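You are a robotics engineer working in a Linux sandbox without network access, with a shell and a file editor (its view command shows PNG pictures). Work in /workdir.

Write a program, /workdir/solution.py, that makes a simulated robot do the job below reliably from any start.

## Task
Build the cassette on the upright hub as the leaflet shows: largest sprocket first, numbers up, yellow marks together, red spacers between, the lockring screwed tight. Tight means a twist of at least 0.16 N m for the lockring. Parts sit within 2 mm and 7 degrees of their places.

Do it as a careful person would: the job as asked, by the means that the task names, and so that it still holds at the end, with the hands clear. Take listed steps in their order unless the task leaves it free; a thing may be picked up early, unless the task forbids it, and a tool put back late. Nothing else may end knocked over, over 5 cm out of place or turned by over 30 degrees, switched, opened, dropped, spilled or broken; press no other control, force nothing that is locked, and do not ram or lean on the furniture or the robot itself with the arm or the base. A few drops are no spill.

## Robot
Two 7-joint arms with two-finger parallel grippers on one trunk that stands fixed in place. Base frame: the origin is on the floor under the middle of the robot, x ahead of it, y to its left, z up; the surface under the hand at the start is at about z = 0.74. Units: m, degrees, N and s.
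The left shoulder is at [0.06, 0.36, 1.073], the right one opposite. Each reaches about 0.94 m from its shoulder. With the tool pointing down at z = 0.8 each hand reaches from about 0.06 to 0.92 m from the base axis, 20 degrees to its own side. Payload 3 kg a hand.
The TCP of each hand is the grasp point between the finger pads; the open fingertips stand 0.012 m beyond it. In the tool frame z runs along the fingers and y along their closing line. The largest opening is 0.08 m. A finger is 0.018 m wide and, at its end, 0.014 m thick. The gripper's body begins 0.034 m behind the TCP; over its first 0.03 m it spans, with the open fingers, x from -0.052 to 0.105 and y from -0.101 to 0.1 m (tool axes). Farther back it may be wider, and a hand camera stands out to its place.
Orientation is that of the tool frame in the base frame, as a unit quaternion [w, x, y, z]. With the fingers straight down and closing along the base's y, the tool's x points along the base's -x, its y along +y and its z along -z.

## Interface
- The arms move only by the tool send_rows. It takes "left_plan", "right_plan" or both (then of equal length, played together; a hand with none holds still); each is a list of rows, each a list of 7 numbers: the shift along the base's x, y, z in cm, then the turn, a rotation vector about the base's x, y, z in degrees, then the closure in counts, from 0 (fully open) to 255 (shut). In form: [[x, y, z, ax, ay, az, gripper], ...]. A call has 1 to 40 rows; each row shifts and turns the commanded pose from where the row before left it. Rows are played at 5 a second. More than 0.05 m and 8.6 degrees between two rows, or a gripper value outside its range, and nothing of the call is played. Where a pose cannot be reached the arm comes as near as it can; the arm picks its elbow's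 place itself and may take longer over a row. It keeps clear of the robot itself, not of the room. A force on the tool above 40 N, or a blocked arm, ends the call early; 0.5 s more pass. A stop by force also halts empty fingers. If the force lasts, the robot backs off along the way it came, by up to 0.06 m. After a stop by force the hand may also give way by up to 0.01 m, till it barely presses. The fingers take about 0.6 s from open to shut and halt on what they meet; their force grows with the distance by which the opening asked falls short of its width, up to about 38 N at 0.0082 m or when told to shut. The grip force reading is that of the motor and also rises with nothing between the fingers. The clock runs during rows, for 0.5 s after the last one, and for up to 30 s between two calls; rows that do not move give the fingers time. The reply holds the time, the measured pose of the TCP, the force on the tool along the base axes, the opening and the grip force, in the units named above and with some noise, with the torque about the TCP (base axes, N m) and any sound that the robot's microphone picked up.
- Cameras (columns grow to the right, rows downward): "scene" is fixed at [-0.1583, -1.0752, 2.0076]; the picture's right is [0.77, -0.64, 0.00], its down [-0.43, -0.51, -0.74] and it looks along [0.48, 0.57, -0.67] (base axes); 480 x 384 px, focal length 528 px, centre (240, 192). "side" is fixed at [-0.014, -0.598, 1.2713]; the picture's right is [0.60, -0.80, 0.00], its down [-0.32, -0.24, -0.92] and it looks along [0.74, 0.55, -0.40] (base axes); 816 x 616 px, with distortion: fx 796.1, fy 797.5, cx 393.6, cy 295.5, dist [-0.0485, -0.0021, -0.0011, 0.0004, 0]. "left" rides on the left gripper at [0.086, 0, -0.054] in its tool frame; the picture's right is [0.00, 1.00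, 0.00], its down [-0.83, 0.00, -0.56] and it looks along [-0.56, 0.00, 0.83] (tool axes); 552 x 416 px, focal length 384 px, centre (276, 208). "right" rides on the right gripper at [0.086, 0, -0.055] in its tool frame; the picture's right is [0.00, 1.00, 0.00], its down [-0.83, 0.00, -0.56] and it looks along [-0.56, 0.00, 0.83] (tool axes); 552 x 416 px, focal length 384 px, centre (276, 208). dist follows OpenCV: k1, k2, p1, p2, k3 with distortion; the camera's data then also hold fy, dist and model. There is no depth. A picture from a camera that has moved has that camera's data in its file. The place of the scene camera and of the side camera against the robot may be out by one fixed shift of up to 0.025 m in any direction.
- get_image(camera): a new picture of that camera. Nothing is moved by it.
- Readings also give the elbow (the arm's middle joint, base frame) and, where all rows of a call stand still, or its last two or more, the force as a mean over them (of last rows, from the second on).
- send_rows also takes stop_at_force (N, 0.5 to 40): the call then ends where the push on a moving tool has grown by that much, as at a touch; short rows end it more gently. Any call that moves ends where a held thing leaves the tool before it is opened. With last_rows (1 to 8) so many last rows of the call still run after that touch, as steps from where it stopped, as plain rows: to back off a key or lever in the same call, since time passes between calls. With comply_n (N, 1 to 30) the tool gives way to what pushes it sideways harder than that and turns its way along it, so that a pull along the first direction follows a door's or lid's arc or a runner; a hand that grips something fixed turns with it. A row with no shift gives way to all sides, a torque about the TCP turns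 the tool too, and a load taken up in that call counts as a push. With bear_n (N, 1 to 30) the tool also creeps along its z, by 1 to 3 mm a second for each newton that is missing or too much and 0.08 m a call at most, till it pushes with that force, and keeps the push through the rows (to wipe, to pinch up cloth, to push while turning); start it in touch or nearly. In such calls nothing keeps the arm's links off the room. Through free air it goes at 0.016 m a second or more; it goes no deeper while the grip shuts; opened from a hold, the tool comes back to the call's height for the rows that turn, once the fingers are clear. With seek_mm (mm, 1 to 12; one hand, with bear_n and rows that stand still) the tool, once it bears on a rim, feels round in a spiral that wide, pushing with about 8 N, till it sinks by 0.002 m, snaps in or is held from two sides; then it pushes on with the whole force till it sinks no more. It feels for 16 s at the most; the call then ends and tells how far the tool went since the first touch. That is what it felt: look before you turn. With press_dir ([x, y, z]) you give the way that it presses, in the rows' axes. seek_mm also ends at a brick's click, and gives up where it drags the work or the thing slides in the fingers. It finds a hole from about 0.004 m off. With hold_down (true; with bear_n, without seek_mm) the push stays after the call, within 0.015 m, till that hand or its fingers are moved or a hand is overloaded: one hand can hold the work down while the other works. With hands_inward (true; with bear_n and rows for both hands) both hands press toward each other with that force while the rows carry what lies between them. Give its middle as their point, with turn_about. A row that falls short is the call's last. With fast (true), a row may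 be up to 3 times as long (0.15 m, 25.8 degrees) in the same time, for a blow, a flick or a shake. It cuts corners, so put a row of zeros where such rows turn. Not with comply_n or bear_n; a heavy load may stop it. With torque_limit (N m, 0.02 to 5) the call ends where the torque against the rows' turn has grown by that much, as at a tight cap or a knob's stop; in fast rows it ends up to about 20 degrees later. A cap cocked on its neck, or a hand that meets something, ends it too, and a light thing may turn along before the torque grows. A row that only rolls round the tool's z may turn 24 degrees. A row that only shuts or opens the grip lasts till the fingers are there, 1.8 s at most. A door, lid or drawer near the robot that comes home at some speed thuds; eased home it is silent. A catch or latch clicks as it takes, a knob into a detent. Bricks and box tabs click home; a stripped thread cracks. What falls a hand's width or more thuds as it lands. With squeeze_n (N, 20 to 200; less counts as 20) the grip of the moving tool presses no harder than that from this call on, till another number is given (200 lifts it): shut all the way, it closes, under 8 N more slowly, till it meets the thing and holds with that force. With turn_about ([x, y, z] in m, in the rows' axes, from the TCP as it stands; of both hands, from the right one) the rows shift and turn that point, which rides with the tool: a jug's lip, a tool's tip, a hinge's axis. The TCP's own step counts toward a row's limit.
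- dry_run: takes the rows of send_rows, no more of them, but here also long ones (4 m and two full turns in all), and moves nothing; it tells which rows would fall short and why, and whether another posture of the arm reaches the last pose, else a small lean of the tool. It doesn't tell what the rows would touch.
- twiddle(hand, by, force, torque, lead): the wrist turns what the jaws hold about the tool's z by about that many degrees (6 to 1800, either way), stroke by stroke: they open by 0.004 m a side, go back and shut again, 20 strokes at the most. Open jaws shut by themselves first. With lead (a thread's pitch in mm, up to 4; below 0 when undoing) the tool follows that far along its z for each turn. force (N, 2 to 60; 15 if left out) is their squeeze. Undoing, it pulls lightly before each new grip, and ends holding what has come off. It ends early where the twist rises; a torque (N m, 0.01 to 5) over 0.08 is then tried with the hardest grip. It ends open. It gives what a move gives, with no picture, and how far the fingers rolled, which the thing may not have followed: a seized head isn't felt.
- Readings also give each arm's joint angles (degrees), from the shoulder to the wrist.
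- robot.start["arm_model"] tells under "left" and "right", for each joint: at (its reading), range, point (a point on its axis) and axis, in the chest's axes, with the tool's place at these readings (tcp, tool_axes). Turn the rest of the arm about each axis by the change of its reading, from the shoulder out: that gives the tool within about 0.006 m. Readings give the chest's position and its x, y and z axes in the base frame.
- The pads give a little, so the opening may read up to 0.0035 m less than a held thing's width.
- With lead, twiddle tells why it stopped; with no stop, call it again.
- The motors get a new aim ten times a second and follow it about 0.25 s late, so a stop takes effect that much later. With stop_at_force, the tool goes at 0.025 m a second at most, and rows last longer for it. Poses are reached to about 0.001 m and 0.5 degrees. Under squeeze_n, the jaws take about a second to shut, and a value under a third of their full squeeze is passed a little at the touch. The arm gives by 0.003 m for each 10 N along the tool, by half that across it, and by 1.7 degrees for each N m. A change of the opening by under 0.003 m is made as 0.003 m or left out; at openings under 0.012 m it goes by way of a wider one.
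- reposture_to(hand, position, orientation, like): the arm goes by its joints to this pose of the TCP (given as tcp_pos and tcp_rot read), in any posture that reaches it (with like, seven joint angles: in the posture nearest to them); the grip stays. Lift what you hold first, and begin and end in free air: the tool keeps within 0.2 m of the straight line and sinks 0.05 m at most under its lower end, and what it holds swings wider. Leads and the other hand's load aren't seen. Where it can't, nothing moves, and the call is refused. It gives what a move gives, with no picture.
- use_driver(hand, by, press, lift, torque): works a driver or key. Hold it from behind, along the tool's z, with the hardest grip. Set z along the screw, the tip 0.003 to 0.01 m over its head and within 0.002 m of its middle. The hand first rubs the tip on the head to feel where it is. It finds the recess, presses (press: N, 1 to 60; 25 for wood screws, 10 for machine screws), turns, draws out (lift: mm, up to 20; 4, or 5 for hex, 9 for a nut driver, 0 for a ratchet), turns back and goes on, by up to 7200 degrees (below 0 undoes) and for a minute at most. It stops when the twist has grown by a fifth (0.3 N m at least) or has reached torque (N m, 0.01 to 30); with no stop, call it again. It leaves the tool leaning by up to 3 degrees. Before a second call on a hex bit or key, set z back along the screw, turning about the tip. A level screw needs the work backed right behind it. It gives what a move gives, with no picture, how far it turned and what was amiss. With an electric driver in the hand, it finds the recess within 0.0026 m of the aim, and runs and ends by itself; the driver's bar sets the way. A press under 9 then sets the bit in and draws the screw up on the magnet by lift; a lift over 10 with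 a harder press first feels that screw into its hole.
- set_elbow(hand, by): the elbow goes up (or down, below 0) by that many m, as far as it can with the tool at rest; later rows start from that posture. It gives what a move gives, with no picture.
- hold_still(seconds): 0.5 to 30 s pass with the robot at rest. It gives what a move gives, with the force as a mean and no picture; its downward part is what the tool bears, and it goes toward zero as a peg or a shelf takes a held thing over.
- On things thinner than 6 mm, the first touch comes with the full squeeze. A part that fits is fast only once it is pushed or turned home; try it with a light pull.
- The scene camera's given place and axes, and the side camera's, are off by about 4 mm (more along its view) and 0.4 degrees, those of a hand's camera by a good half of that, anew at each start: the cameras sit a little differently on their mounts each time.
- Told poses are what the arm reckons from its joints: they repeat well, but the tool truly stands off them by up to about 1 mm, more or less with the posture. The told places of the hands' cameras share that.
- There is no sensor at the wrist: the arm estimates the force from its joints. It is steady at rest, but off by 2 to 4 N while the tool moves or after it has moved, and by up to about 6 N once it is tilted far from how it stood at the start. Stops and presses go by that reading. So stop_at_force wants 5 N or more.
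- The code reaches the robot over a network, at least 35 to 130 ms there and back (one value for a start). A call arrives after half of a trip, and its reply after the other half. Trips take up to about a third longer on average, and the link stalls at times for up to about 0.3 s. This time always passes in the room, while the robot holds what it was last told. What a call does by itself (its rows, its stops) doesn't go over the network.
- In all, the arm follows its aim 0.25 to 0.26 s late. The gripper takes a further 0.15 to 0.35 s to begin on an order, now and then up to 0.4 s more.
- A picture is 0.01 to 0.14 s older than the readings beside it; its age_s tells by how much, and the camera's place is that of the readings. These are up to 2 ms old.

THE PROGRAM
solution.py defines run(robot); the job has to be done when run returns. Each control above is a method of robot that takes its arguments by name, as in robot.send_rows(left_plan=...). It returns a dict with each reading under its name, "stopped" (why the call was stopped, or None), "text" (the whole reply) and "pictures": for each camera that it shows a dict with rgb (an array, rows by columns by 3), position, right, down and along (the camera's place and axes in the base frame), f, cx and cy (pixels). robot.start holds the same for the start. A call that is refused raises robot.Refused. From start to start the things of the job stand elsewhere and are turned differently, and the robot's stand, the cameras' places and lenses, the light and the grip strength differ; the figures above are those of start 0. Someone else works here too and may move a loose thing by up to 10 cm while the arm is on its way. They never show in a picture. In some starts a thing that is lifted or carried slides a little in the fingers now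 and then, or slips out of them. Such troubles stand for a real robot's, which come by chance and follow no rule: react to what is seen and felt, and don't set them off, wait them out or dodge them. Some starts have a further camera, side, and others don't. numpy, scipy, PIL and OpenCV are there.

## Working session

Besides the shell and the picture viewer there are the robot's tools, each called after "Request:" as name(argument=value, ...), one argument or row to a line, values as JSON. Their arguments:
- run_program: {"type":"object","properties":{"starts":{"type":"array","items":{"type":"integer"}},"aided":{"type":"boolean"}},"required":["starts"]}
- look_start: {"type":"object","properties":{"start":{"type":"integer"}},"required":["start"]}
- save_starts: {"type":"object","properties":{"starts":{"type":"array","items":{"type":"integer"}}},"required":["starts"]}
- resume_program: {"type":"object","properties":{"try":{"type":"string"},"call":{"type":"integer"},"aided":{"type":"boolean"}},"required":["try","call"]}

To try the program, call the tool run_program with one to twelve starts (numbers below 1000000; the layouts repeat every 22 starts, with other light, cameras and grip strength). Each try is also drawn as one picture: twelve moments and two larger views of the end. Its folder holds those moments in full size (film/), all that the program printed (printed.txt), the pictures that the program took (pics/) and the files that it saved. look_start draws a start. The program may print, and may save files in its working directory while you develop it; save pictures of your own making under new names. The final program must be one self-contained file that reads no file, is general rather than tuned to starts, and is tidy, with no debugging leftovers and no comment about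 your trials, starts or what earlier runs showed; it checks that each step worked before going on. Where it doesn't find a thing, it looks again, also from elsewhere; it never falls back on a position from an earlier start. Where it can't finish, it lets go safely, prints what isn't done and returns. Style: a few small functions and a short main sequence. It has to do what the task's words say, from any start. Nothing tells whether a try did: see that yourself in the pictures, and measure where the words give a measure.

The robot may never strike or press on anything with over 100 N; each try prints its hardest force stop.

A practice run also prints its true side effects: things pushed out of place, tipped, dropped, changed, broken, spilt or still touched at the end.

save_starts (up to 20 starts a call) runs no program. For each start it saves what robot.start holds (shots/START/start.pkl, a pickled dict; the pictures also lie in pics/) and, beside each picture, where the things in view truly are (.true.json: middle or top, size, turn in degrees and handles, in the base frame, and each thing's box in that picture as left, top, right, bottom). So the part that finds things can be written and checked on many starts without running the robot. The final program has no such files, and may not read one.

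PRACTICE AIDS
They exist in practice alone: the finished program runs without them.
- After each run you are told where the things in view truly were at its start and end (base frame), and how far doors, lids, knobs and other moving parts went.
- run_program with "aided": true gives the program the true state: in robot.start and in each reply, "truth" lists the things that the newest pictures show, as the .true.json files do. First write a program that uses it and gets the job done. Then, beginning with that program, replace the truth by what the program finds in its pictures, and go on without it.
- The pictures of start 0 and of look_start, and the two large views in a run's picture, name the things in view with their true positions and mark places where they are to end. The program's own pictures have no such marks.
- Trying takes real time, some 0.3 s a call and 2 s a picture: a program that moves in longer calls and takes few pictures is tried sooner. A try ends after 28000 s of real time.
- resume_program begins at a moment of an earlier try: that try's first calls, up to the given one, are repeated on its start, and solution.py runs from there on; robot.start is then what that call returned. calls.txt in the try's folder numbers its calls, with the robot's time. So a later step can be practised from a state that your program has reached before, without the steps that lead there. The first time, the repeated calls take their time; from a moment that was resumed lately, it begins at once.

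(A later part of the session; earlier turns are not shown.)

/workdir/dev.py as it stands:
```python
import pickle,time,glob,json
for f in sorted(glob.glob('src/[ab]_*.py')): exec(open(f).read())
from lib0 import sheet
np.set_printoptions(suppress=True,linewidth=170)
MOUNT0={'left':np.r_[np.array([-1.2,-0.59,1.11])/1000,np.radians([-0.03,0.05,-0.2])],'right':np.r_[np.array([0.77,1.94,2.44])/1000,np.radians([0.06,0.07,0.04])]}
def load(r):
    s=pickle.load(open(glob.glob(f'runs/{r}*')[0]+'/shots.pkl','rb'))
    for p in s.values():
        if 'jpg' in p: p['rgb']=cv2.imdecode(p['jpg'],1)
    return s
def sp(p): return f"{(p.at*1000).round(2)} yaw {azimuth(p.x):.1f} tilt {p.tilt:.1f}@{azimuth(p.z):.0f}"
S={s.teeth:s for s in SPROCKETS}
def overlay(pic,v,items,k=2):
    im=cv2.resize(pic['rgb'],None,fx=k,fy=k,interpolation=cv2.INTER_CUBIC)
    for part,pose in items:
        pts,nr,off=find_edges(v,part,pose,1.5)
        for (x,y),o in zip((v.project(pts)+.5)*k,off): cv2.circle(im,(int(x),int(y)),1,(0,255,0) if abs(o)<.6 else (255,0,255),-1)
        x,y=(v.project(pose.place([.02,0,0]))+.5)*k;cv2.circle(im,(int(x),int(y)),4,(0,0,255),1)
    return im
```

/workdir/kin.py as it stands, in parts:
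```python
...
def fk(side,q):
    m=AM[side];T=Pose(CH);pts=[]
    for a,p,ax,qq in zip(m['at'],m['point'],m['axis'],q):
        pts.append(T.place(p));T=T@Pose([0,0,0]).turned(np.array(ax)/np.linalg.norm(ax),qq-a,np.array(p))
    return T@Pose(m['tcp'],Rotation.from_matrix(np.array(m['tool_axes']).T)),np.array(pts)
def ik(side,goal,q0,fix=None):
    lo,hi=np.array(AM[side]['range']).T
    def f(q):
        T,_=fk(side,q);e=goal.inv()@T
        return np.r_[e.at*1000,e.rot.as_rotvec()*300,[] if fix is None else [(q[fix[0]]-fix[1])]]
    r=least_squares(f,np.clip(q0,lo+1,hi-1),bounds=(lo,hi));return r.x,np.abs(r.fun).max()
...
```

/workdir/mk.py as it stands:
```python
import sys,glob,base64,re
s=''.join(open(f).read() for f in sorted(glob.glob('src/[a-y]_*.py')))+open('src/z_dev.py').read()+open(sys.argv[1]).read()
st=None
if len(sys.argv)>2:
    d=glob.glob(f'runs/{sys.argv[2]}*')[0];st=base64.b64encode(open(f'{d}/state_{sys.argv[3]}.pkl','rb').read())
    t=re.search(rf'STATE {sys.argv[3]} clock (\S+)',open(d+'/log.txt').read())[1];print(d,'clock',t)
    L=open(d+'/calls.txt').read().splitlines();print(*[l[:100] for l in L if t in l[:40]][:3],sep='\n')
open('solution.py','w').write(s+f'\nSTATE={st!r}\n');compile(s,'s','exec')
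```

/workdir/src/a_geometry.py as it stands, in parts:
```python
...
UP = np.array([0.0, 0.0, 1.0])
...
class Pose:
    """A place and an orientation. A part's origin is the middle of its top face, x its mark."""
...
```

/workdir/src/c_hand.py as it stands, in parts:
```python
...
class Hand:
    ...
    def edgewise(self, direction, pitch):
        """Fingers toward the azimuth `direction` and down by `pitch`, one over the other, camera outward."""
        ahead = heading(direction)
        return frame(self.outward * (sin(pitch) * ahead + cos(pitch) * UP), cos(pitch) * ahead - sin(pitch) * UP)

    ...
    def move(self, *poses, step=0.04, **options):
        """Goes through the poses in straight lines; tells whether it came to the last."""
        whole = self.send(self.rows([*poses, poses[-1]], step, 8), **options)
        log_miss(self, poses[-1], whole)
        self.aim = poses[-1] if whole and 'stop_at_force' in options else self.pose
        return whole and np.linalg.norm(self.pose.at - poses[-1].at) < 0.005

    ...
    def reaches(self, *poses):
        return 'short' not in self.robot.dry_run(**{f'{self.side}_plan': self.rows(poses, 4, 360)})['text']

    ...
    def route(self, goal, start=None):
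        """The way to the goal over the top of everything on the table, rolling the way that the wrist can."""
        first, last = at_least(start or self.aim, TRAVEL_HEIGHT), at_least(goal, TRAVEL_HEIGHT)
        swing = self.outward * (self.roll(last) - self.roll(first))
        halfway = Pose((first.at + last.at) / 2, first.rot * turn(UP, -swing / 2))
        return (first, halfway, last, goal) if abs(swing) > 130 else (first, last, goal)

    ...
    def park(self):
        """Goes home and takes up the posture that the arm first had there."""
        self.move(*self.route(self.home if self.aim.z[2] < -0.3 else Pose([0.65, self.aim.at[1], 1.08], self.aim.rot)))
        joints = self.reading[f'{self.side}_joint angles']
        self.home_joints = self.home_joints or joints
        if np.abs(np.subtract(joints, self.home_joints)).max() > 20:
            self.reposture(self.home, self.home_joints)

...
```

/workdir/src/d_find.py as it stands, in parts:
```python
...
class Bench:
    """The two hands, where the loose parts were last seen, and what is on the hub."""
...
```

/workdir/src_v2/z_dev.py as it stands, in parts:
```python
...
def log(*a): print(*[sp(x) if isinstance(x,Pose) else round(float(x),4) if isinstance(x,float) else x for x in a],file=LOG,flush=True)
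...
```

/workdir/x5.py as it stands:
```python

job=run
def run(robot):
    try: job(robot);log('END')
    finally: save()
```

```bash
cd /workdir && cat src/g_main.py src/z_dev.py; cat x6.py x7.py
```

```text
# ---------------------------------------------------------------- the lockring

TIGHT = 0.25        # N m
THREAD_PITCH = 0.001


def press_stack(bench):
    """Presses the stack together; gives the tool's pose with the fingertips on the last sprocket."""
    hand = bench.nearest
    floor = press(hand, 30 * hand.outward, seat_height(bench.stack), 0.042)
    hand.park()
    return floor


def set_lockring(bench):
    """Stands the lockring on the hub's thread."""
    hand, seat = bench.nearest, seat_height(bench.stack + [LOCKRING])
    if is_on_hub(bench, LOCKRING_ON_STEEL, seat):
        return
    hold = take_across(hand, LOCKRING, choose(bench, LOCKRING)[1])
    hand.go(*hand.route((hand.hub + UP * 0.018) @ hold.inv()))
    hand.go((hand.hub + UP * 0.014) @ hold.inv())
    hand.touch(hand.hub @ hold.inv())
    log('ring', hand.hub.inv() @ hand.pose @ hold)
    if (hand.pose @ hold).at[2] > hand.hub.at[2] + 0.0088:
        hand.seek(4)
    hand.release(0.05, 0.05)
    if not is_on_hub(bench, LOCKRING_ON_STEEL, seat):
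        raise Setback('the lockring is not on the hub')


def tighten(bench, floor):
    """Screws the lockring down turn by turn, the fingertips always just clear of the last sprocket."""
    hand, seat = bench.nearest, seat_height(bench.stack + [LOCKRING])
    rise = on_hub(hand, LOCKRING_ON_STEEL, seat)[0].at[2]
    hand.opening = 0.05
    hand.go(*hand.route(floor + UP * 0.03))
    for turns in range(10):
        height = max(0.0024, rise - turns * THREAD_PITCH)
        hand.grip(0.048)
        hand.go(floor + UP * height, step=0.005)
        stop = hand.twiddle(by=360, force=20, torque=TIGHT, lead=1000 * THREAD_PITCH if height > 0.0032 else 0.05)
        log('TW', height, (hand.pose.at - floor.at) * 1000, stop)
        if stop:
            break
    hand.release(0.05, 0.05)
    error, quality = on_hub(hand, LOCKRING_ON_STEEL, seat)
    if 'torque asked' not in stop or quality < 0.5 or error.at[2] > 0.0015:
        raise Setback('the lockring is not tight')
    hand.park()


# ---------------------------------------------------------------- the job

def persist(bench, step, *arguments):
    """Does a step; after a setback it clears the hands away, looks round and tries again."""
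    for _ in range(4):
        try:
            return step(bench, *arguments)
        except Setback as setback:
            log('SETBACK', setback); [hand.look() for hand in bench.hands]
            print(f'Trying again: {setback}')
            bench.clear_away()
            bench.survey()
    return step(bench, *arguments)


def run(robot):
    bench = Bench(robot)
    try:
        persist(bench, Bench.prepare)
        for part in ORDER:
            persist(bench, fit, part)
        floor = persist(bench, press_stack)
        persist(bench, set_lockring)
        persist(bench, tighten, floor)
    except Setback as setback:
        missing = [part.name for part in ORDER[len(bench.stack):]] + ['tight lockring']
        print(f'Stopped: {setback}. Not done: {", ".join(missing)}.')
        with suppress(Setback):
            bench.clear_away()
import pickle,base64
np.set_printoptions(suppress=True,linewidth=170,precision=2)
shots={};TRUTH=[None];NCALL=[0];LOG=open('log.txt','w')
def sp(p): return f"{(p.at*1000).round(2)} yaw {azimuth(p.x):.1f} tilt {p.tilt:.1f}@{azimuth(p.z):.0f}"
def log(*a): print(*[sp(x) if isinstance(x,Pose) else round(float(x),4) if isinstance(x,float) else x for x in a],file=LOG,flush=True)
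def look(self):
    r=self.robot.get_image(camera=self.side);pic=r['pictures'][self.side];TRUTH[0]=r.get('truth')
    shots[len(shots)]=dict(pic,rgb=None,jpg=cv2.imencode('.png',pic['rgb'])[1],mount=self.mount.copy(),side=self.side,hub=pk(self.hub),tool=pk(self.pose));LOG.write(f'[{len(shots)-1}]')
    return View(pic,self.mount,self.hub)
Hand.look=look
def log_call(self,o):
    l=self.reading;k=self.side;t=l['text']
    odd=l['stopped'] or ('short' in t and t[max(0,t.index('short')-40):][:80].replace('\n',' '))
    if 'sound' in t.lower(): log('   SOUND',t[t.lower().index('sound'):][:100].replace('\n',' '))
    if odd or VERBOSE or 'seek_mm' in o: log(f"   {k} t={l['clock']} {(self.pose.at*1000).round(1)} F{l[k+'_wrist_force']} w{self.width} {'SEEK' if 'seek_mm' in o else ''} {l.get(f'the {k} tool went since the first touch','')} {(odd or '').split('; the commanded pose')[0].replace('the force on the tool changed by as much as was asked','FORCE')}")
def log_miss(self,goal,whole):
    miss=goal.inv()@self.pose
    if whole and (np.linalg.norm(miss.at)>.002 or miss.rot.magnitude()>.025): log('   MISS',self.side,(self.pose.at-goal.at)*1000,np.degrees(miss.rot.magnitude()),self.pose.at*1000)
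VERBOSE=False
def save(): pickle.dump(shots,open('shots.pkl','wb'))
PARTS={p.name:p for p in SPROCKETS+[SPACER,LOCKRING]}
def pk(p): return p and (p.at,p.rot.as_quat())
def up(p): return p and Pose(p[0],Rotation.from_quat(p[1]))
def dump(b,name):
    log('STATE',name,'clock',max(h.reading['clock'] for h in b.hands))
    pickle.dump(dict(hands=[(h.mount,pk(h.hub),h.home_joints,h.opening) for h in b.hands],loose=[(k.name,pk(p)) for k,p in b.loose],stack=[k.name for k in b.stack]),open(f'state_{name}.pkl','wb'))
def restore(b,s):
    s=pickle.loads(base64.b64decode(s))
    for h,(m,hub,j,o) in zip(b.hands,s['hands']): h.mount,h.hub,h.home_joints,h.opening=m,up(hub),j,o
    b.loose=[(PARTS[k],up(p)) for k,p in s['loose']];b.stack=[PARTS[k] for k in s['stack']]
def rim(hand,part):
    view=watch_hub(hand,.16);hub=hub_in(view,hand)
    pose,q=measure(view,part,[p for z in(-.005,-.001) for p in slants(hub.at+UP*z)],reach=.008)
    log('RIM',hub.inv()@pose,q);return hub.inv()@pose,q
def flat_look(hand,part,at):
    view=hand.look_at(at,.17,hand.stances((0,25),(0,10)))
    pose,q=measure(view,part,slants(at),reach=.04);log('FLAT',pose,q);return pose
def wall(hand,part,pose,side,lift=0):
    inner,outer=.0138,part.radius
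    goal=pose.place(heading(side)*(inner+outer)/2)
    grip=Pose(goal+UP*(FINGERTIP-part.thickness),downward(azimuth(pose.x)+side+90*hand.outward*(1 if cos(azimuth(pose.x)+side+90*hand.outward-45*hand.outward)>0 else -1),0))
    hand.opening=outer-inner+.006
    hand.go(*hand.route(grip+UP*.03));hand.go(grip+UP*.006,step=.01);hand.touch(grip-UP*.005)
    log('touch',(hand.pose.at-grip.at)*1000,hand.reading[hand.side+'_wrist_force'])
    if lift: hand.move(hand.pose+UP*lift,step=.002);log(' raised',(hand.pose.at-grip.at)*1000)
    hand.grip(0,squeeze_n=200);log('w',hand.width);hold=hand.pose.inv()@pose
    hand.move(hand.aim+UP*.01,hand.aim+UP*.04,step=.005);log('w lifted',hand.width)
    p,q=follow(hand.look(),part,[hand.pose@hold],.01);log('held',(hand.pose@hold).inv()@p,q)
    return hold
def spin(hand,part,err):
    a=np.clip(-azimuth(err.x),-90,90)
    shift=hand.hub.rot.apply(err.at*[1,1,0])
    over=Pose(hand.hub.at+UP*FINGERTIP,downward(45*hand.outward-a/2,0))
    hand.opening=.04
    hand.go(*hand.route(over+shift+UP*.025));hand.go(over+shift+UP*.012);hand.touch(over+shift-UP*.008)
    log('  bears',(hand.pose.at-over.at)*1000)
    z=hand.pose.at[2]-over.at[2]
    hand.move(over+UP*z,step=.002,bear_n=6);log('  shifted',(hand.pose.at-over.at)*1000)
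    hand.send(hand.rows([Pose([*over.at[:2],hand.aim.at[2]],over.rot).turned(UP,a)],1,3),bear_n=6);hand.aim=hand.pose
    log('  turned',round(a),(hand.pose.at-over.at)*1000,hand.reading['stopped'])
    hand.move(hand.aim+UP*.04,step=.005)
def run(robot):
  try:
    b=Bench(robot);b.prepare()
    part=SPROCKETS[1];hand,pose=choose(b,part);hold=take_by_faces(hand,part,pose)
    spot_=np.array([.64,-.56,TABLE])
    foot=(hand.pose@hold).place([-part.radius,0,0]);goal=hand.aim+(spot_+[.04,0,.003]-foot)
    hand.go(*hand.route(goal));hand.release(.03,.04);hand.go(hand.aim+UP*.05)
    pose=flat_look(hand,part,spot_+UP*.002)
    hold=wall(hand,part,pose,90)
    if hand.width<.02:
        pose=flat_look(hand,part,pose.at);hold=wall(hand,part,pose,90,.001)
    if hand.width>.02:
        goal=(hand.hub.turned(UP,50)+UP*.012)@hold.inv()
        hand.go(*hand.route(goal));hand.look();hand.touch(goal-UP*.016);log('on hub',hand.hub.inv()@hand.pose@hold,hand.width)
        hand.release(hand.width+.008,.04)
        hand.park();hand=b.nearest
        for k in range(5):
            err,q=rim(hand,part)
            if q<.5: break
            spin(hand,part,err)
        on_hub(hand,part,seat_height([part]))
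    hand.park()
    for part in (SPROCKETS[6],SPACER):
        b.loose=[(k,p) for k,p in b.loose if p.at[1]<0];hand,pose=choose(b,part);hold=take_across(hand,part,pose)
        at=np.array([.66,-.56,TABLE+part.thickness])+(part is SPACER)*np.array([.09,.2,.01])
        hand.go(*hand.route(Pose(at+UP*.005,turn(UP,180))@hold.inv()));hand.release(hand.width+.012,.04)
        pose=flat_look(hand,part,at)
        goal=Pose(pose.at+UP*(FINGERTIP-part.thickness),downward(0,0));hand.opening=2*part.radius+.012
        hand.go(*hand.route(goal+UP*.03));hand.go(goal+UP*.006,step=.01);hand.touch(goal-UP*.005);log('touch',(hand.pose.at-goal.at)*1000)
        hand.grip(0,squeeze_n=200);log('w',hand.width);hold=hand.pose.inv()@pose
        hand.move(hand.aim+UP*.01,hand.aim+UP*.04,step=.005);log('w lifted',hand.width)
        p,q=follow(hand.look(),part,[hand.pose@hold],.01);log('held',(hand.pose@hold).inv()@p,q)
        hand.move(hand.aim-UP*.037,step=.005);hand.release(hand.width+.012,.04);hand.park()
  except Setback as e:
    log('SETBACK',e);[h.look() for h in b.hands]
  finally: save()
def run(robot):
    b=Bench(robot)
    for h in b.hands: h.park()
    J=lambda h:np.round(h.reading[h.side+'_joint angles']).astype(int).tolist()
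    for h in b.hands:
      for (px,py,az),hy,extra in (((.80,.33,10),.085,0),((.80,.33,10),.085,25),((.80,.33,10),-.065,25),((.70,.22,-30),.085,25),((.70,.22,-30),-.065,25),((.83,.2,20),-.015,25)):
        o=h.outward
        start=Pose([px,py*o,.90],h.edgewise(az*o,62))
        h.opening=0.002;ok=h.move(*h.route(start));a=J(h)
        goal=Pose([.71,hy*o,.94],h.edgewise(0,0))
        mid=Pose([.72,(hy+.1)*o,.94],h.edgewise(extra*o,30))
        ok1=h.move(mid);m=J(h);ok2=h.move(goal);e=J(h)
        log(h.side,py,hy,extra,ok,ok1,ok2,a,m,e,np.round(h.reading[h.side+'_elbow'],2))
        h.move(mid);h.park()
```

```bash
cd /workdir && python mk.py x5.py && cp -r src src_v3 && ls runs | tail -30 && ls runs/030_start13 && cat runs/030_start13/log.txt | head -90 | cut -c1-220
```

```text
025_start3
025_start4
025_start5
026_start4
027_start0
027_start3
027_start4
028_start3
028_start4
028_start6
028_start7
029_start10
029_start11
029_start12
029_start6
029_start8
029_start9
030_start11
030_start13
030_start14
030_start15
030_start16
030_start17
030_start18
030_start19
030_start20
030_start21
031_start0
032_start0
033_start0
calls.txt
film
film.png
log.txt
pics
printed.txt
shots.pkl
solution.py
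[0][1][2][3][4][5][6][7]survey missing []
  lockring [614.05 -33.24 748.16] yaw -0.0 tilt 2.8@-107
[8][9][10][11][12][13][14][15]calibrate left 8 [-0.07  0.33 -6.22] [0.08 0.03 0.09] [0.16 0.45] [731.76 292.26 776.16]
[16]axle [767.92 -13.58 902.35] 1.0
[17]axle [768.05 -13.77 902.29] 0.9667
[18]axle [767.96 -13.76 902.4 ] 0.95
[19]axle [767.8  -13.85 902.62] 0.9833
[20]axle [768.42 -13.8  902.75] 0.9667
groove -179.875 23.0 41.190968
groove 180.0 25.25 73.608604
groove -179.75 23.75 52.212696
groove -179.25 24.75 76.07541
groove 179.75 25.25 81.84251
hub [768.01 -13.76 902.4 ] yaw -179.9 tilt 0.0@0
[21][22][23][24][25][26][27][28][29]calibrate right 9 [ 0.87 -0.51  3.28] [ 0.08 -0.05 -0.6 ] [0.24 0.66] [ 706.46 -345.15  775.91]
[30]axle [767.55 -15.12 902.31] 0.9833
[31]axle [767.23 -15.59 902.19] 0.9833
[32]axle [767.05 -15.7  902.53] 1.0
[33]axle [766.25 -16.07 902.97] 1.0
[34]axle [767.72 -15.13 903.  ] 0.95
groove -179.375 24.5 55.121967
groove -179.5 25.25 91.15514
groove 179.25 26.25 109.23511
groove 179.5 26.75 109.95437
groove -179.625 24.5 54.78271
hub [767.13 -15.32 901.83] yaw -179.6 tilt 0.0@0
===== sprocket 28 left
[35]inspect sprocket 28 [856.67 370.16 775.98] yaw -158.7 tilt 0.1@-44 1.0
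[36]inspect sprocket 28 [862.67 372.25 774.88] yaw -158.2 tilt 23.0@21 1.0
  width 0.0013
[37][38]  sight rel [-0.89 -1.08 11.17] yaw 0.5 tilt 0.3 -51 0.9 axle [ 0.19 -0.07  0.01] moved [0.69 1.59 0.61]
[39]  sight rel [0.3  0.08 1.06] yaw 0.1 tilt 0.1 -87 0.93 axle [ 0.12 -0.09  0.01] moved [-0.34 -0.63 -0.49]
  reached [-0.2   0.07 -5.98] release -0.0348
[40]SEAT sprocket 28 [ 0.15  0.25 -0.08] yaw 0.1 tilt 0.3 -91 1.0
===== spacer left
grip spacer side 0 lean 6.0
[41]take spacer [634.24 242.66 777.86] yaw 179.5 tilt 0.8@164 0.8167
  miss [-0.14 -0.87 -0.22] gripped 0.0401
  width 0.0401
[42]  sight rel [0.35 1.52 6.59] yaw 0.1 tilt 0.4 49 0.75 axle [ 0.09 -0.21  0.04] moved [ 0.13 -0.98  0.09]
[43]  sight rel [-0.13  0.11  2.22] yaw 0.2 tilt 0.6 103 0.77 axle [ 0.45 -0.05  0.01] moved [-0.32 -0.36 -0.19]
  reached [ 0.01 -0.51 -5.35] release -0.0288
[44]SEAT spacer [-0.3   0.32 -0.89] yaw 0.3 tilt 0.7 -110 0.97
===== sprocket 26 right
[45]inspect sprocket 26 [ 831.51 -352.5   775.76] yaw 175.3 tilt 0.4@-178 1.0
[46]inspect sprocket 26 [ 838.62 -352.57  774.75] yaw 177.8 tilt 24.2@-1 0.9968
  width 0.0013
[47][48]  sight rel [ 0.98 -0.07 12.18] yaw -0.8 tilt 0.2 -81 0.85 axle [0.14 0.12 0.  ] moved [-0.45 -1.34 -0.11]
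[49]  sight rel [ 0.19 -0.02  1.7 ] yaw -0.3 tilt 0.3 71 0.87 axle [0.15 0.1  0.01] moved [-0.35  0.2   0.83]
   MISS right [ 0.68 -0.06  4.42] 1.0365 [715.  -16.5 899.1]
   right t=336.7 [714.3 -16.4 879.2] F[0.2, -1.3, -1.5] w0.0013 SEEK [-0.0004, -0.0002, -0.0199] stopped in row 5 (right hand): it sank and bears again, or is held from two sides
  reached [  0.03  -0.21 -24.9 ] release -0.0162
[50]SEAT sprocket 26 [-0.29  0.28 -0.38] yaw 0.8 tilt 0.5 -78 0.83
===== spacer left
grip spacer side 135 lean -3.0
[51]take spacer [633.43 317.62 777.9 ] yaw -179.2 tilt 0.2@-18 0.85
  miss [-0.73  0.28 -0.04] gripped 0.0401
  width 0.0401
[52]  sight rel [ 1.33 -0.17  5.44] yaw 0.0 tilt 0.6 -105 0.72 axle [-0.15 -0.19  0.03] moved [-1.38  0.34 -0.28]
[53]  sight rel [ 0.19 -0.15  1.74] yaw 0.0 tilt 0.3 37 0.58 axle [-0.11 -0.47  0.06] moved [-0.    0.41 -0.47]
  reached [ 0.51 -0.05 -4.86] release -0.0255
[54]SEAT spacer [-0.27  0.32 -0.37] yaw 0.4 tilt 0.7 -135 0.94
===== sprocket 24 right
[55]inspect sprocket 24 [ 828.08 -192.59  775.83] yaw 173.5 tilt 0.4@180 1.0
[56]inspect sprocket 24 [ 835.04 -193.44  774.38] yaw 175.2 tilt 26.3@-6 0.9966
  width 0.0013
[57][58]  sight rel [ 0.22  0.62 13.52] yaw -1.3 tilt 0.1 21 0.86 axle [-0.24 -0.13  0.01] moved [-0.14 -1.12  0.93]
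[59]  sight rel [ 0.33 -0.14  0.27] yaw -0.3 tilt 0.4 7 0.83 axle [-0.24 -0.01  0.01] moved [ 0.18  0.03 -0.26]
   MISS right [0.61 0.33 4.95] 0.8222 [719.4 -14.8 899.6]
   right t=453.4 [718.8 -15.5 892.5] F[2.4, -1.7, -3.7] w0.0013 SEEK [-0.0008, -0.0005, -0.0068] stopped in row 5 (right hand): it sank and bears again, or is held from two sides
  reached [ 0.14 -0.73 -6.3 ] release -0.012
[60]SEAT sprocket 24 [-0.07  0.21  0.07] yaw 0.8 tilt 0.5 -81 0.81
===== spacer left
grip spacer side 0 lean 6.0
[61]take spacer [634.35 167.76 777.69] yaw -179.4 tilt 0.4@145 0.8
  miss [-0.04 -0.55  0.66] gripped 0.0401
  width 0.0401
[62]  sight rel [-0.02  1.64  5.09] yaw -0.2 tilt 0.4 -90 0.76 axle [ 0.19 -0.19  0.04] moved [-0.17 -1.06 -0.81]
[63]  sight rel [-0.53  0.37  1.48] yaw 0.2 tilt 1.4 -50 0.62 axle [ 0.12 -0.17  0.05] moved [ 1.16 -0.02 -0.69]
[64]  sight rel [ 0.55 -0.25  3.32] yaw -0.3 tilt 1.1 127 0.74 axle [ 0.05 -0.14  0.02] moved [-0.69  0.24  0.84]
[65]  sight rel [-0.16  0.46  0.73] yaw 0.2 tilt 0.6 -18 0.6 axle [ 0.1  -0.31  0.03] moved [ 0.17 -0.23 -0.59]
  reached [ 0.19 -0.05 -4.47] release -0.0205
[66]SEAT spacer [-0.03 -0.15 -0.2 ] yaw 0.1 tilt 1.1 -76 0.91
===== sprocket 22 left
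[67]inspect sprocket 22 [856.88 210.38 776.28] yaw -158.4 tilt 0.2@-57 1.0
[68]inspect sprocket 22 [863.76 213.07 774.43] yaw -158.1 tilt 28.8@22 1.0
  width 0.0013
[69][70]  sight rel [ 0.02 -0.23 12.83] yaw 0.7 tilt 0.1 -38 0.84 axle [0.13 0.12 0.01] moved [0.44 0.76 0.98]
[71]  sight rel [0.1  0.58 0.67] yaw 0.2 tilt 0.2 13 0.85 axle [0.17 0.01 0.01] moved [-0.22 -0.4  -0.91]
  reached [ 0.21 -0.08 -6.01] release -0.0079
```

View /workdir/start0/pics/000_side.png

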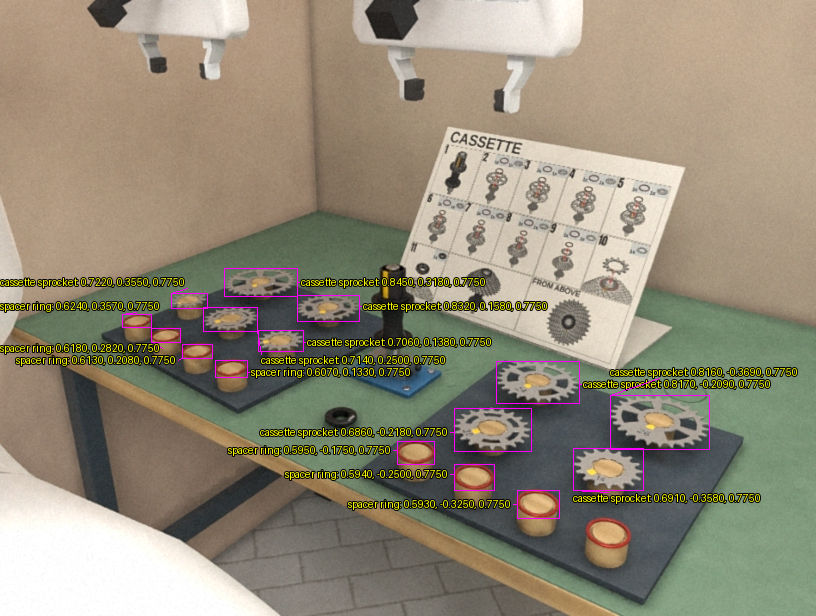

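```bash
cd /workdir && for r in runs/02[3-9]* runs/030*; do echo "$r: $(grep -B2 -m3 SETBACK $r/log.txt | grep -v '^--' | cut -c1-170 | tr '\n' '|' | cut -c1-620)"; done | grep SETB; cat kin.py | head -50
```

```text
runs/025_start0:   reached [ 8.89  2.18 -0.46] release -0.0165|   MISS left [-0.8 -0.4 -5.6] 0.3789 [765.2 -14.3 909. ] [25.3, 71.8, 5.6, 26.8, -0.9, 83.6, -126.6]|SETBACK spacer does not go onto the splines|
runs/025_start3:   reached [-2.41 -0.63  2.  ] release -0.0102|   MISS left [-1.6 -0.6 -5. ] 0.6258 [766.7  85.4 913.6] [24.3, 40.8, -3.1, 85.9, -3.8, 40.4, -148.0]|SETBACK spacer does not go onto the splines|
runs/025_start5:   reached [ 0.03 -0.29 -2.74] release -0.0029|   MISS left [-0.3 -0.3 -4.3] 0.0 [767.5  35.4 955.3] [15.8, 52.8, 16.1, 56.2, -13.2, 72.4, -164.1]|SETBACK the left hand was held up|
runs/028_start3:   miss [-0.36  0.18 -0.44] gripped 0.0691|   right t=956.4 [ 716.1 -247.2  801.2] F[-1.1, -2.3, -1.5] w0.0592   stopped in row 5 (right hand): the held thing left the tool|SETBACK the right hand was held up|
runs/028_start6:   width 0.0609|   left t=977.2 [699.5 166.6 970. ] F[-1.7, 1.0, 0.5] w0.0609   nt 7 at its end (1 is at the shoulder); short by 0.016 m and 2.0 degrees) right_|SETBACK the left hand was held up|
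runs/029_start10:   width 0.0403|   right t=695.8 [740.8  20.5 970.8] F[-2.0, -1.5, -0.8] w0.0403   nt 1 at its end (1 is at the shoulder); short by 0.029 m and 0.0 degrees) right |SETBACK the right hand fell short|
runs/029_start11: [46]inspect sprocket 26 [ 865.56 -348.24  775.44] yaw 172.8 tilt 0.2@41 1.0|   right t=291.8 [ 860.3 -354.5  857.5] F[0.0, 1.0, -1.3] w0.0549   nt 4 at its end (1 is at the shoulder); short by 0.013 m and 5.0 degrees) right |SETBACK the right hand fell short|  width 0.0011|   right t=744.2 [ 722.1 -208.9 1014.7] F[0.2, 0.9, 0.6] w0.0   stopped in row 5 (right hand): the held thing left the tool|SETBACK stopped in row 5 (right hand): the held thing left the tool; the commanded pose is now the measured one|lockring [655.69  33.37 748.57] yaw -0.0 tilt 3.4@-99 0.9333|[104]SEAT sprocket 20 [-2.9   0.    5.24] yaw 8.6
runs/029_start6:   width 0.0609|   left t=942.2 [701.6 159.5 969.9] F[-2.3, 1.0, 0.7] w0.0609   nt 7 at its end (1 is at the shoulder); short by 0.009 m and 2.0 degrees) right_|SETBACK the left hand fell short|
runs/029_start9:    left t=362.4 [767.8  35.  880.7] F[0.8, 0.1, 1.3] w0.0377   stopped in row 29 (left hand): FORCE|  pressed -0.8454|SETBACK spacer does not lie on its seat|
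runs/030_start14:   width 0.0009|   right t=332.4 [ 650.3 -250.3 1080. ] F[-1.5, -2.2, 0.8] w0.0   stopped in row 12 (right hand): the held thing left the tool|SETBACK stopped in row 12 (right hand): the held thing left the tool; the commanded pose is now the measured one|[61]inspect sprocket 26 [ 543.84 -287.57  743.12] yaw -90.6 tilt 10.1@-179 0.8594|   right t=410.9 [ 602.6 -286.7  803.9] F[0.4, 0.8, 1.0] w0.0281   2, 7 at its end (1 is at the shoulder); short by 0.005 m and 7.0 degrees) right |SETBACK the right hand fell short|  spacer [ 606.44 -283.15  756.36] yaw 9.8 tilt 45.5@142|[72]SEAT sprocket 26 [-3.77  0.65  3.99] yaw
runs/030_start15:   miss [ 0.67 -0.23  0.31] gripped 0.038|   left t=761.1 [697.6 286.2 794.1] F[0.5, 0.7, 0.8] w0.0   stopped in row 3 (left hand): the held thing left the tool|SETBACK stopped in row 3 (left hand): the held thing left the tool; the commanded pose is now the measured one|  miss [ 0.08  0.43 -0.63] gripped 0.0|  width 0.0|SETBACK sprocket 18 did not come with the hand|grip sprocket 18 side 6 lean 9.0|[116]take sprocket 18 [ 763.13 -432.83  753.03] yaw -1.0 tilt 89.1@-91 0.4875|SETBACK sprocket 18 is not where it was|
runs/030_start16:    right t=560.3 [767.9 -15.6 913.7] F[0.6, -1.5, 1.9] w0.0371   stopped in row 12 (right hand): FORCE|  pressed 27.3434|SETBACK sprocket 24 does not lie on its seat|  lockring [624.9  -20.31 748.29] yaw -0.0 tilt 2.6@-123|[80]SEAT sprocket 24 [-0.47 -0.5  14.46] yaw -5.8 tilt 12.3 -174 0.24|SETBACK sprocket 24 was not found|  lockring [624.96 -20.12 748.29] yaw -0.0 tilt 2.5@-115|[91]SEAT sprocket 24 [-1.17 -0.49 12.94] yaw -5.7 tilt 10.3 -175 0.2|SETBACK sprocket 24 was not found|
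runs/030_start18:    MISS right [ 0.   -0.1   5.54] 0.1146 [768.  -15.  905.3]|   MISS right [ 0.4  0.2 -5.6] 0.0 [768.4 -14.8 949.7]|SETBACK the right hand fell short|
runs/030_start20:   width 0.0403|   right t=803.3 [768.2 -14.  916.7] F[-0.2, 0.6, -0.2] w0.0   stopped in row 14 (right hand): the held thing left the tool|SETBACK stopped in row 14 (right hand): the held thing left the tool; the commanded pose is now the measured one|[111]SEAT sprocket 18 [0.04 0.16 0.15] yaw 0.0 tilt 0.5 -24 0.88|===== spacer left|SETBACK spacer is out of reach|
from dev import *
exec(open('src/c_hand.py').read())
st=pickle.load(open('shots/0/start.pkl','rb'))
AM=st['arm_model'];CH=np.array([0,0,1.073])
def fk(side,q):
    m=AM[side];T=Pose(CH);pts=[]
    for a,p,ax,qq in zip(m['at'],m['point'],m['axis'],q):
        pts.append(T.place(p));T=T@Pose([0,0,0]).turned(np.array(ax)/np.linalg.norm(ax),qq-a,np.array(p))
    return T@Pose(m['tcp'],Rotation.from_matrix(np.array(m['tool_axes']).T)),np.array(pts)
def ik(side,goal,q0,fix=None):
    lo,hi=np.array(AM[side]['range']).T
    def f(q):
        T,_=fk(side,q);e=goal.inv()@T
        return np.r_[e.at*1000,e.rot.as_rotvec()*300,[] if fix is None else [(q[fix[0]]-fix[1])]]
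    r=least_squares(f,np.clip(q0,lo+1,hi-1),bounds=(lo,hi));return r.x,np.abs(r.fun).max()
class R: start=st
L,Rt=Hand(R,'left'),Hand(R,'right')
if __name__=='__main__':
    for side,q in(('left',[86.1,95.7,-63.9,91.1,76.3,-27.6,-71.4]),('right',[88.1,99.0,-67.7,99.0,64.3,-25.6,-53.8])):
        T,p=fk(side,q);print(T.at.round(3),'elbow',p[3].round(3),'wrist',p[4].round(3))
    rng=np.random.default_rng(0)
    for h,y in((L,-.065),(L,.085),(Rt,-.085)):
      for A in(-20,-10,0,10,20):
        goal=Pose([.768,y,.89]-heading(A*h.outward)*.05,h.edgewise(A*h.outward,0));out=[]
        for k in range(25):
            lo,hi=np.array(AM[h.side]['range']).T
            q,e=ik(h.side,goal,rng.uniform(lo,hi))
            if e<.05:
                T,p=fk(h.side,q);out.append((round(p[4][2],3),p[3].round(2).tolist(),q.round().tolist()))
        print(h.side,y,A,len(out))
        for o in sorted(out,reverse=True)[::4][:5]:print('   ',*o)
```

```bash
cd /workdir && grep -A14 -m1 "left the tool" runs/029_start11/log.txt | cut -c1-200; echo; grep -A22 -m1 "left the tool" runs/030_start20/log.txt | cut -c1-200; echo;  grep -A14 -m1 "left the tool" runs/030_start14/log.txt | cut -c1-200; grep -n -i "sound" runs/030_start14/log.txt runs/030_start20/log.txt | head -5
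```

```text
   right t=744.2 [ 722.1 -208.9 1014.7] F[0.2, 0.9, 0.6] w0.0   stopped in row 5 (right hand): the held thing left the tool
SETBACK stopped in row 5 (right hand): the held thing left the tool; the commanded pose is now the measured one
[94][95][96][97][98][99][100][101][102][103]sprocket 18 [723.19 293.3  779.35] yaw 166.2 tilt 0.6@128 1.0
sprocket 14 [724.74 181.62 778.44] yaw 149.7 tilt 0.1@7 1.0
sprocket 12 [721.23 398.62 778.94] yaw -177.9 tilt 0.2@-127 1.0
sprocket 16 [ 742.17 -336.55  776.92] yaw 147.7 tilt 0.4@80 1.0
spacer [ 643.19 -378.08  778.3 ] yaw 0.0 tilt 1.2@174 1.0
spacer [ 644.91 -228.57  776.63] yaw 0.0 tilt 0.6@-105 1.0
spacer [ 645.78 -153.31  776.9 ] yaw -0.0 tilt 0.5@-103 1.0
spacer [ 643.15 -303.24  776.26] yaw -0.0 tilt 1.2@62 0.9833
lockring [655.69  33.37 748.57] yaw -0.0 tilt 3.4@-99 0.9333
[104]SEAT sprocket 20 [-2.9   0.    5.24] yaw 8.6 tilt 10.8 177 0.43
SETBACK sprocket 20 was not found
[105][106][107][108][109][110][111][112][113][114]sprocket 18 [722.39 293.32 777.59] yaw 166.1 tilt 0.2@105 1.0
sprocket 14 [725.56 182.11 779.39] yaw 149.6 tilt 0.1@108 1.0

   right t=803.3 [768.2 -14.  916.7] F[-0.2, 0.6, -0.2] w0.0   stopped in row 14 (right hand): the held thing left the tool
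SETBACK stopped in row 14 (right hand): the held thing left the tool; the commanded pose is now the measured one
[94][95][96][97][98][99][100][101][102][103]survey missing ['spacer']
  lockring [604.2  -14.46 748.38] yaw -0.0 tilt 2.7@-101
  spacer [ 636.86 -363.68  778.31] yaw -0.0 tilt 0.7@104
  spacer [ 634.04 -289.17  777.94] yaw -0.0 tilt 0.8@44
  spacer [ 637.34 -440.34  774.93] yaw -0.0 tilt 0.8@113
  spacer [722.39 -43.39 770.83] yaw 10.0 tilt 55.1@-67
  spacer [695.9  -12.58 772.79] yaw 7.8 tilt 40.4@137
  spacer [722.3   -5.24 787.39] yaw 8.8 tilt 58.1@-73
[104]SEAT spacer [ 0.41 -0.44 11.35] yaw -1.2 tilt 14.3 -60 0.99
[105]SEAT spacer [ 0.36 -0.45 11.38] yaw -1.1 tilt 14.4 -58 0.98
   right t=886.2 [768.2 -13.5 898.2] F[0.2, -0.4, 1.2] w0.0381   stopped in row 20 (right hand): FORCE
  pressed 0.2661
[106]SEAT spacer [-0.35 -0.27 -0.13] yaw -0.2 tilt 1.6 -12 0.96
===== sprocket 18 left
grip sprocket 18 side 6 lean 6.0
[107]take sprocket 18 [702.45 290.22 775.55] yaw 164.4 tilt 0.0@146 1.0
  miss [-0.39 -0.18 -0.3 ] gripped 0.0772
  width 0.0772
[108]  sight rel [-0.25  0.08  6.1 ] yaw -0.3 tilt 0.5 -164 0.83 axle [0.29 0.21 0.06] moved [-0.7  -0.91  0.55]
[109]  sight rel [ 0.59 -0.45  0.59] yaw 0.2 tilt 0.3 123 0.85 axle [ 0.27 -0.01  0.05] moved [ 0.43  0.79 -0.1 ]
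[110]  sight rel [-0.21 -0.11  1.64] yaw 0.2 tilt 0.4 -80 0.83 axle [-0.12  0.11  0.07] moved [ 0.26 -0.07  0.07]

   right t=332.4 [ 650.3 -250.3 1080. ] F[-1.5, -2.2, 0.8] w0.0   stopped in row 12 (right hand): the held thing left the tool
SETBACK stopped in row 12 (right hand): the held thing left the tool; the commanded pose is now the measured one
[50][51][52][53][54][55][56][57][58][59]survey missing ['sprocket 26', 'spacer', 'sprocket 20']
  spacer [ 638.51 -151.24  778.41] yaw -0.0 tilt 1.9@-171
  sprocket 20 [ 744.42 -216.61  770.98] yaw 113.7 tilt 26.3@-47
  spacer [620.03 237.9  778.35] yaw -0.0 tilt 0.4@-136
  spacer [624.42 163.85 777.06] yaw 0.0 tilt 1.2@-125
  lockring [667.75   1.03 748.25] yaw 0.0 tilt 3.0@116
  spacer [606.31 388.06 776.1 ] yaw 0.0 tilt 1.0@-112
  spacer [ 626.77 -375.88  776.12] yaw 0.0 tilt 0.7@93
  spacer [ 610.74 -233.36  758.21] yaw -10.4 tilt 49.4@-154
  spacer [ 609.93 -291.32  758.73] yaw 13.0 tilt 51.0@144
  sprocket 26 [ 545.53 -288.08  744.43] yaw -90.6 tilt 10.1@-179
[60]SEAT sprocket 26 [-3.65 -0.2   4.02] yaw -7.2 tilt 8.4 -176 0.48
===== sprocket 26 right
```

```bash
cd /workdir && cat > x8.py <<'EOF'
def run(robot):
    b=Bench(robot)
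    for h in b.hands: h.park()
    J=lambda h:np.round(h.reading[h.side+'_joint angles']).astype(int).tolist()
    h=b.hands[1];o=h.outward
    for yaw,pitch in ((35,20),(50,15)):
      for (px,py,az),hy in (((.80,.33,10),.085),((.80,.33,10),-.085),((.68,.22,-30),.085),((.68,.22,-30),-.085),((.82,.2,25),.035),((.82,.2,-25),.065)):
        start=Pose([px,py*o,.96],h.edgewise(az*o,62))
        h.opening=0.002;ok=h.move(*h.route(start));a=J(h)
        goal=Pose([.71,hy*o,.96],h.edgewise(0,0))
        mid=Pose([.70,(hy+.11)*o,.96],h.edgewise(yaw*o,pitch))
        mid2=Pose([.70,(hy+.08)*o,.96],h.edgewise(yaw*o/2,0))
        t=h.reading['clock'];ok1=h.move(mid);m=J(h);ok2=h.move(mid2,goal);e=J(h)
        log(yaw,py,az,hy,ok,ok1,ok2,h.reaches(goal-UP*.095),m,e,np.round(h.reading[h.side+'_elbow'],2),round(h.reading['clock']-t,1))
        h.move(mid);h.park()
EOF
python mk.py x8.py
```

```text
(no output)
```

Request:
run_program(
  starts=[0],
)

```text
start 0: the program ran to its end; ended at 211 s after 86 calls; force stops 0; side effects: none; picture: runs/034_start0/film.png
truly, at the start (base frame, m): cassette sprocket middle [0.845, 0.318, 0.775], turned -73.0 degrees; cassette sprocket middle [0.832, 0.158, 0.775], turned -73.0 degrees; cassette sprocket middle [0.722, 0.355, 0.775], turned -93.0 degrees; cassette sprocket middle [0.714, 0.25, 0.775], turned -109.0 degrees; cassette sprocket middle [0.706, 0.138, 0.775], turned -126.0 degrees; spacer ring middle [0.624, 0.357, 0.775], turned -94.0 degrees; spacer ring middle [0.618, 0.282, 0.775], turned -94.0 degrees; spacer ring middle [0.613, 0.208, 0.775], turned -94.0 degrees; spacer ring middle [0.607, 0.133, 0.775], turned -94.0 degrees; cassette sprocket middle [0.817, -0.209, 0.775], turned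 -99.0 degrees; cassette sprocket middle [0.816, -0.369, 0.775], turned -97.0 degrees; cassette sprocket middle [0.686, -0.218, 0.775], turned -122.0 degrees; cassette sprocket middle [0.691, -0.358, 0.775], turned -122.0 degrees; spacer ring middle [0.595, -0.175, 0.775], turned -90.0 degrees; spacer ring middle [0.594, -0.25, 0.775], turned -90.0 degrees; spacer ring middle [0.593, -0.325, 0.775], turned -90.0 degrees
truly, at the end (base frame, m): cassette sprocket middle [0.845, 0.318, 0.775], turned -73.0 degrees; cassette sprocket middle [0.832, 0.158, 0.775], turned -73.0 degrees; cassette sprocket middle [0.722, 0.355, 0.775], turned -93.0 degrees; cassette sprocket middle [0.714, 0.25, 0.775], turned -109.0 degrees; cassette sprocket middle [0.706, 0.138, 0.775], turned -126.0 degrees; spacer ring middle [0.624, 0.357, 0.775], turned -94.0 degrees; spacer ring middle [0.618, 0.282, 0.775], turned -94.0 degrees; spacer ring middle [0.613, 0.208, 0.775], turned -94.0 degrees; spacer ring middle [0.607, 0.133, 0.775], turned -94.0 degrees; cassette sprocket middle [0.817, -0.209, 0.775], turned -99.0 degrees; cassette sprocket middle [0.816, -0.369, 0.775], turned -97.0 degrees; cassette sprocket middle [0.686, -0.218, 0.775], turned -122.0 degrees; cassette sprocket middle [0.691, -0.358, 0.775], turned -122.0 degrees; spacer ring middle [0.595, -0.175, 0.775], turned -90.0 degrees; spacer ring middle [0.594, -0.25, 0.775], turned -90.0 degrees; spacer ring middle [0.593, -0.325, 0.775], turned -90.0 degrees
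```

```bash
cd /workdir && cut -c1-200 runs/034_start0/log.txt; python -c "
import pickle;print(pickle.load(open('shots/0/start.pkl','rb'))['arm_model']['right']['range'])"
```

```text
35 0.33 10 0.085 True True True True [92, 75, -77, 124, 8, 6, -11] [67, 36, -40, 115, -138, 49, 86] [ 0.2  -0.16  1.29] 6.7
35 0.33 10 -0.085 True True True True [94, 75, -74, 102, -3, 30, 1] [95, 98, -90, 97, -40, -2, 48] [ 0.12 -0.04  1.03] 4.9
35 0.22 -30 0.085 True True True False [96, 93, -79, 119, 57, 16, -46] [90, 95, -74, 118, 32, -32, -23] [ 0.14 -0.05  1.02] 4.9
35 0.22 -30 -0.085 True True True True [98, 94, -84, 100, 32, 34, -20] [95, 99, -91, 96, -43, -2, 52] [ 0.12 -0.04  1.03] 4.9
35 0.2 25 0.035 True True True True [88, 56, -71, 116, -48, 20, 30] [94, 82, -80, 101, -123, 12, 116] [ 0.12 -0.04  1.11] 4.3
35 0.2 -25 0.065 True True True True [96, 87, -78, 119, 42, 14, -35] [77, 44, -50, 112, -133, 43, 90] [ 0.18 -0.13  1.26] 7.4
50 0.33 10 0.085 True True True True [92, 80, -78, 115, 0, 28, 3] [92, 72, -75, 108, -134, 22, 119] [ 0.13 -0.05  1.15] 5.4
50 0.33 10 -0.085 True True True True [89, 78, -73, 88, -7, 53, 10] [95, 98, -90, 97, -40, -2, 48] [ 0.12 -0.04  1.03] 5.0
50 0.22 -30 0.085 True True True True [95, 98, -84, 113, 34, 34, -18] [92, 72, -74, 109, -133, 23, 118] [ 0.13 -0.05  1.15] 6.3
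50 0.22 -30 -0.085 True True True True [92, 92, -84, 87, 15, 55, -2] [95, 99, -91, 96, -42, -3, 50] [ 0.12 -0.04  1.03] 5.5
50 0.2 25 0.035 True True True True [82, 54, -62, 106, -44, 45, 31] [93, 76, -76, 103, -122, 17, 110] [ 0.12 -0.05  1.13] 4.6
50 0.2 -25 0.065 True True True True [95, 92, -82, 112, 23, 33, -11] [93, 76, -77, 106, -131, 19, 119] [ 0.12 -0.04  1.13] 5.9
[[-164.0, 164.0], [-99.0, 99.0], [-164.0, 164.0], [6.0, 174.0], [-164.0, 164.0], [-33.0, 179.0], [-209.0, 119.0]]
```

```bash
cd /workdir && cut -c1-220 runs/033_start0/log.txt; cat > t10.py <<'EOF'
from kin import *
WO=[45,48,-12,100,-135,60,70]
h=Rt;o=-1
for hy in(.085,-.085):
 for q0 in([30,45,-10,90,0,45,-70],[70,55,-50,100,20,45,-70]):
  for (sx,sy,sz,pitch),(gx,gy,gz) in (((.65,.25-hy,1.08,62),(.65,0,1.08)),((.72,.16,.95,62),(.70,.14,.97)),((.74,.16,.95,40),(.72,.16,.97))):
    s=Pose([sx,(hy+sy)*o,sz],h.edgewise(0,pitch));g=Pose([gx,(hy+gy)*o,gz],h.edgewise(0,0))
    qa,ea=ik('right',s,np.array(q0,float));qb,eb=ik('right',g,np.array(WO,float))
    print(hy,sx,sz,qa.round(),qb.round(),round(ea,2),round(eb,2))
    print('    ',*[f"{(T.at*[1,o,1]-[0,hy,0]).round(2)}{np.degrees(np.arcsin(-T.z[2])):.0f}" for T in (fk('right',qa+(qb-qa)*t)[0] for t in (.25,.5,.75))])
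EOF
python t10.py
```

```text
   left t=16.3 [719.2 181.  940.3] F[-1.8, 0.5, 1.4] w0.0015   nt 6 at its end (1 is at the shoulder); short by 0.021 m and 6.0 degrees) right_
left 0.33 0.085 0 True True False [13, 37, -12, 103, -1, 14, -73] [54, 40, -38, 125, 12, -32, -68] [62, 45, -49, 126, 4, -33, -54] [0.24 0.16 1.26]
left 0.33 0.085 25 True True True [14, 37, -12, 103, -1, 13, -74] [83, 62, -68, 122, 9, -4, -27] [90, 98, -73, 117, 34, -32, -21] [0.14 0.05 1.  ]
left 0.33 -0.065 25 True True True [15, 37, -13, 102, 0, 14, -74] [88, 68, -68, 105, 4, 16, -15] [79, 56, -49, 94, -111, 38, 75] [0.18 0.09 1.2 ]
left 0.22 0.085 25 True True True [21, 25, -5, 119, 46, 12, -147] [55, 50, -28, 93, 107, -33, -142] [89, 97, -72, 116, 36, -32, -25] [0.14 0.05 1.01]
left 0.22 -0.065 25 True True True [5, 25, 9, 121, 30, 9, -136] [94, 87, -78, 101, 48, 24, -42] [81, 58, -52, 94, -110, 35, 77] [0.17 0.08 1.2 ]
left 0.2 -0.015 25 True True True [38, 49, -30, 86, 10, 27, -56] [88, 66, -69, 111, 4, 10, -16] [78, 51, -48, 101, -121, 40, 82] [0.18 0.1  1.23]
   right t=99.6 [ 719.3 -183.   939.8] F[0.5, -4.7, -0.9] w0.0019   nt 6 at its end (1 is at the shoulder); short by 0.023 m and 7.0 degrees) right 
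right 0.33 0.085 0 True True False [16, 37, -14, 102, 3, 14, -76] [54, 40, -38, 125, 12, -33, -69] [59, 43, -45, 125, 6, -33, -59] [ 0.24 -0.17  1.26]
right 0.33 0.085 25 True True True [8, 36, -7, 102, -8, 14, -69] [83, 62, -70, 122, -4, -4, -15] [90, 98, -73, 117, 33, -32, -21] [ 0.14 -0.05  1.  ]
right 0.33 -0.065 25 True True True [15, 37, -13, 103, 1, 14, -75] [89, 69, -69, 105, 9, 16, -18] [82, 59, -54, 94, -108, 33, 76] [ 0.17 -0.08  1.19]
right 0.22 0.085 25 True True True [22, 26, -7, 119, 47, 12, -148] [55, 50, -28, 94, 105, -33, -141] [89, 96, -71, 115, 39, -32, -28] [ 0.14 -0.05  1.01]
right 0.22 -0.065 25 True True True [7, 25, 8, 121, 33, 9, -138] [94, 87, -78, 102, 49, 24, -44] [82, 60, -54, 94, -108, 33, 77] [ 0.17 -0.08  1.19]
right 0.2 -0.015 25 True True True [38, 49, -30, 86, 10, 27, -57] [88, 67, -69, 112, 7, 9, -19] [79, 52, -50, 101, -120, 38, 82] [ 0.18 -0.1   1.22]
0.085 0.65 1.08 [ 26.  -2. -16. 129. -13.  26. -69.] [  44.    8.  -13.  128. -139.   52.   64.] 0.0 0.0
     [0.63 0.14 1.05]56 [0.63 0.12 1.04]38 [0.65 0.08 1.05]18
0.085 0.72 0.95 [ 24.  22. -14. 120.  -2.  12. -76.] [  56.   25.  -40.  129. -158.   55.   94.] 0.0 0.0
     [0.67 0.16 0.9 ]61 [0.66 0.2  0.89]39 [0.68 0.2  0.93]15
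0.085 0.74 0.95 [  26.   29.  -11.  122.   26.  -21. -100.] [  37.   23.  -25.  126. -163.   56.   90.] 0.0 0.0
     [0.69 0.08 0.89]58 [0.64 0.13 0.85]56 [0.67 0.19 0.88]27
0.085 0.65 1.08 [108.  13. -98. 129.  16.  26. -89.] [  44.    8.  -13.  128. -139.   52.   64.] 0.0 0.0
     [0.63 0.14 1.02]60 [0.62 0.13 1.  ]42 [0.64 0.09 1.03]20
0.085 0.72 0.95 [  50.   27.  -38.  118.   33.   15. -101.] [  56.   25.  -40.  129. -158.   55.   94.] 0.0 0.0
     [0.68 0.16 0.91]64 [0.65 0.2  0.9 ]40 [0.68 0.21 0.94]14
0.085 0.74 0.95 [  74.   56.  -66.  110.  118.   19. -158.] [  37.   23.  -25.  126. -163.   56.   90.] 0.0 0.0
     [0.7  0.18 0.87]69 [0.65 0.23 0.85]49 [0.67 0.26 0.9 ]19
-0.085 0.65 1.08 [ 26.  -2. -16. 129. -13.  26. -69.] [  50.   23.   -5.  107. -121.   56.   51.] 0.0 0.0
     [0.65 0.27 1.05]57 [0.66 0.2  1.04]41 [0.66 0.12 1.05]20
-0.085 0.72 0.95 [ 40.  29. -17. 107. -11.  20. -54.] [  30.   28.    2.  116. -142.   61.   68.] 0.0 0.0
     [0.68 0.18 0.91]57 [0.68 0.2  0.9 ]40 [0.69 0.19 0.93]19
-0.085 0.74 0.95 [ 60.  41. -47. 107. -50.  -5.  -6.] [  42.   30.  -14.  114. -143.   55.   74.] 0.0 0.0
     [0.71 0.19 0.89]42 [0.7  0.21 0.88]32 [0.71 0.21 0.91]17
-0.085 0.65 1.08 [108.  13. -98. 129.  16.  26. -89.] [  50.   23.   -5.  107. -121.   56.   51.] 0.0 0.0
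     [0.64 0.26 1.05]58 [0.64 0.2  1.03]39 [0.66 0.12 1.04]19
-0.085 0.72 0.95 [ 66.  39. -45. 106.  30.  23. -81.] [  30.   28.    2.  116. -142.   61.   68.] 0.0 0.0
     [0.67 0.18 0.88]63 [0.66 0.22 0.87]43 [0.68 0.21 0.9 ]21
-0.085 0.74 0.95 [  84.   67.  -66.  101.   92.   15. -117.] [  42.   30.  -14.  114. -143.   55.   74.] 0.0 0.0
     [0.71 0.19 0.85]60 [0.67 0.24 0.81]47 [0.69 0.24 0.86]24
```

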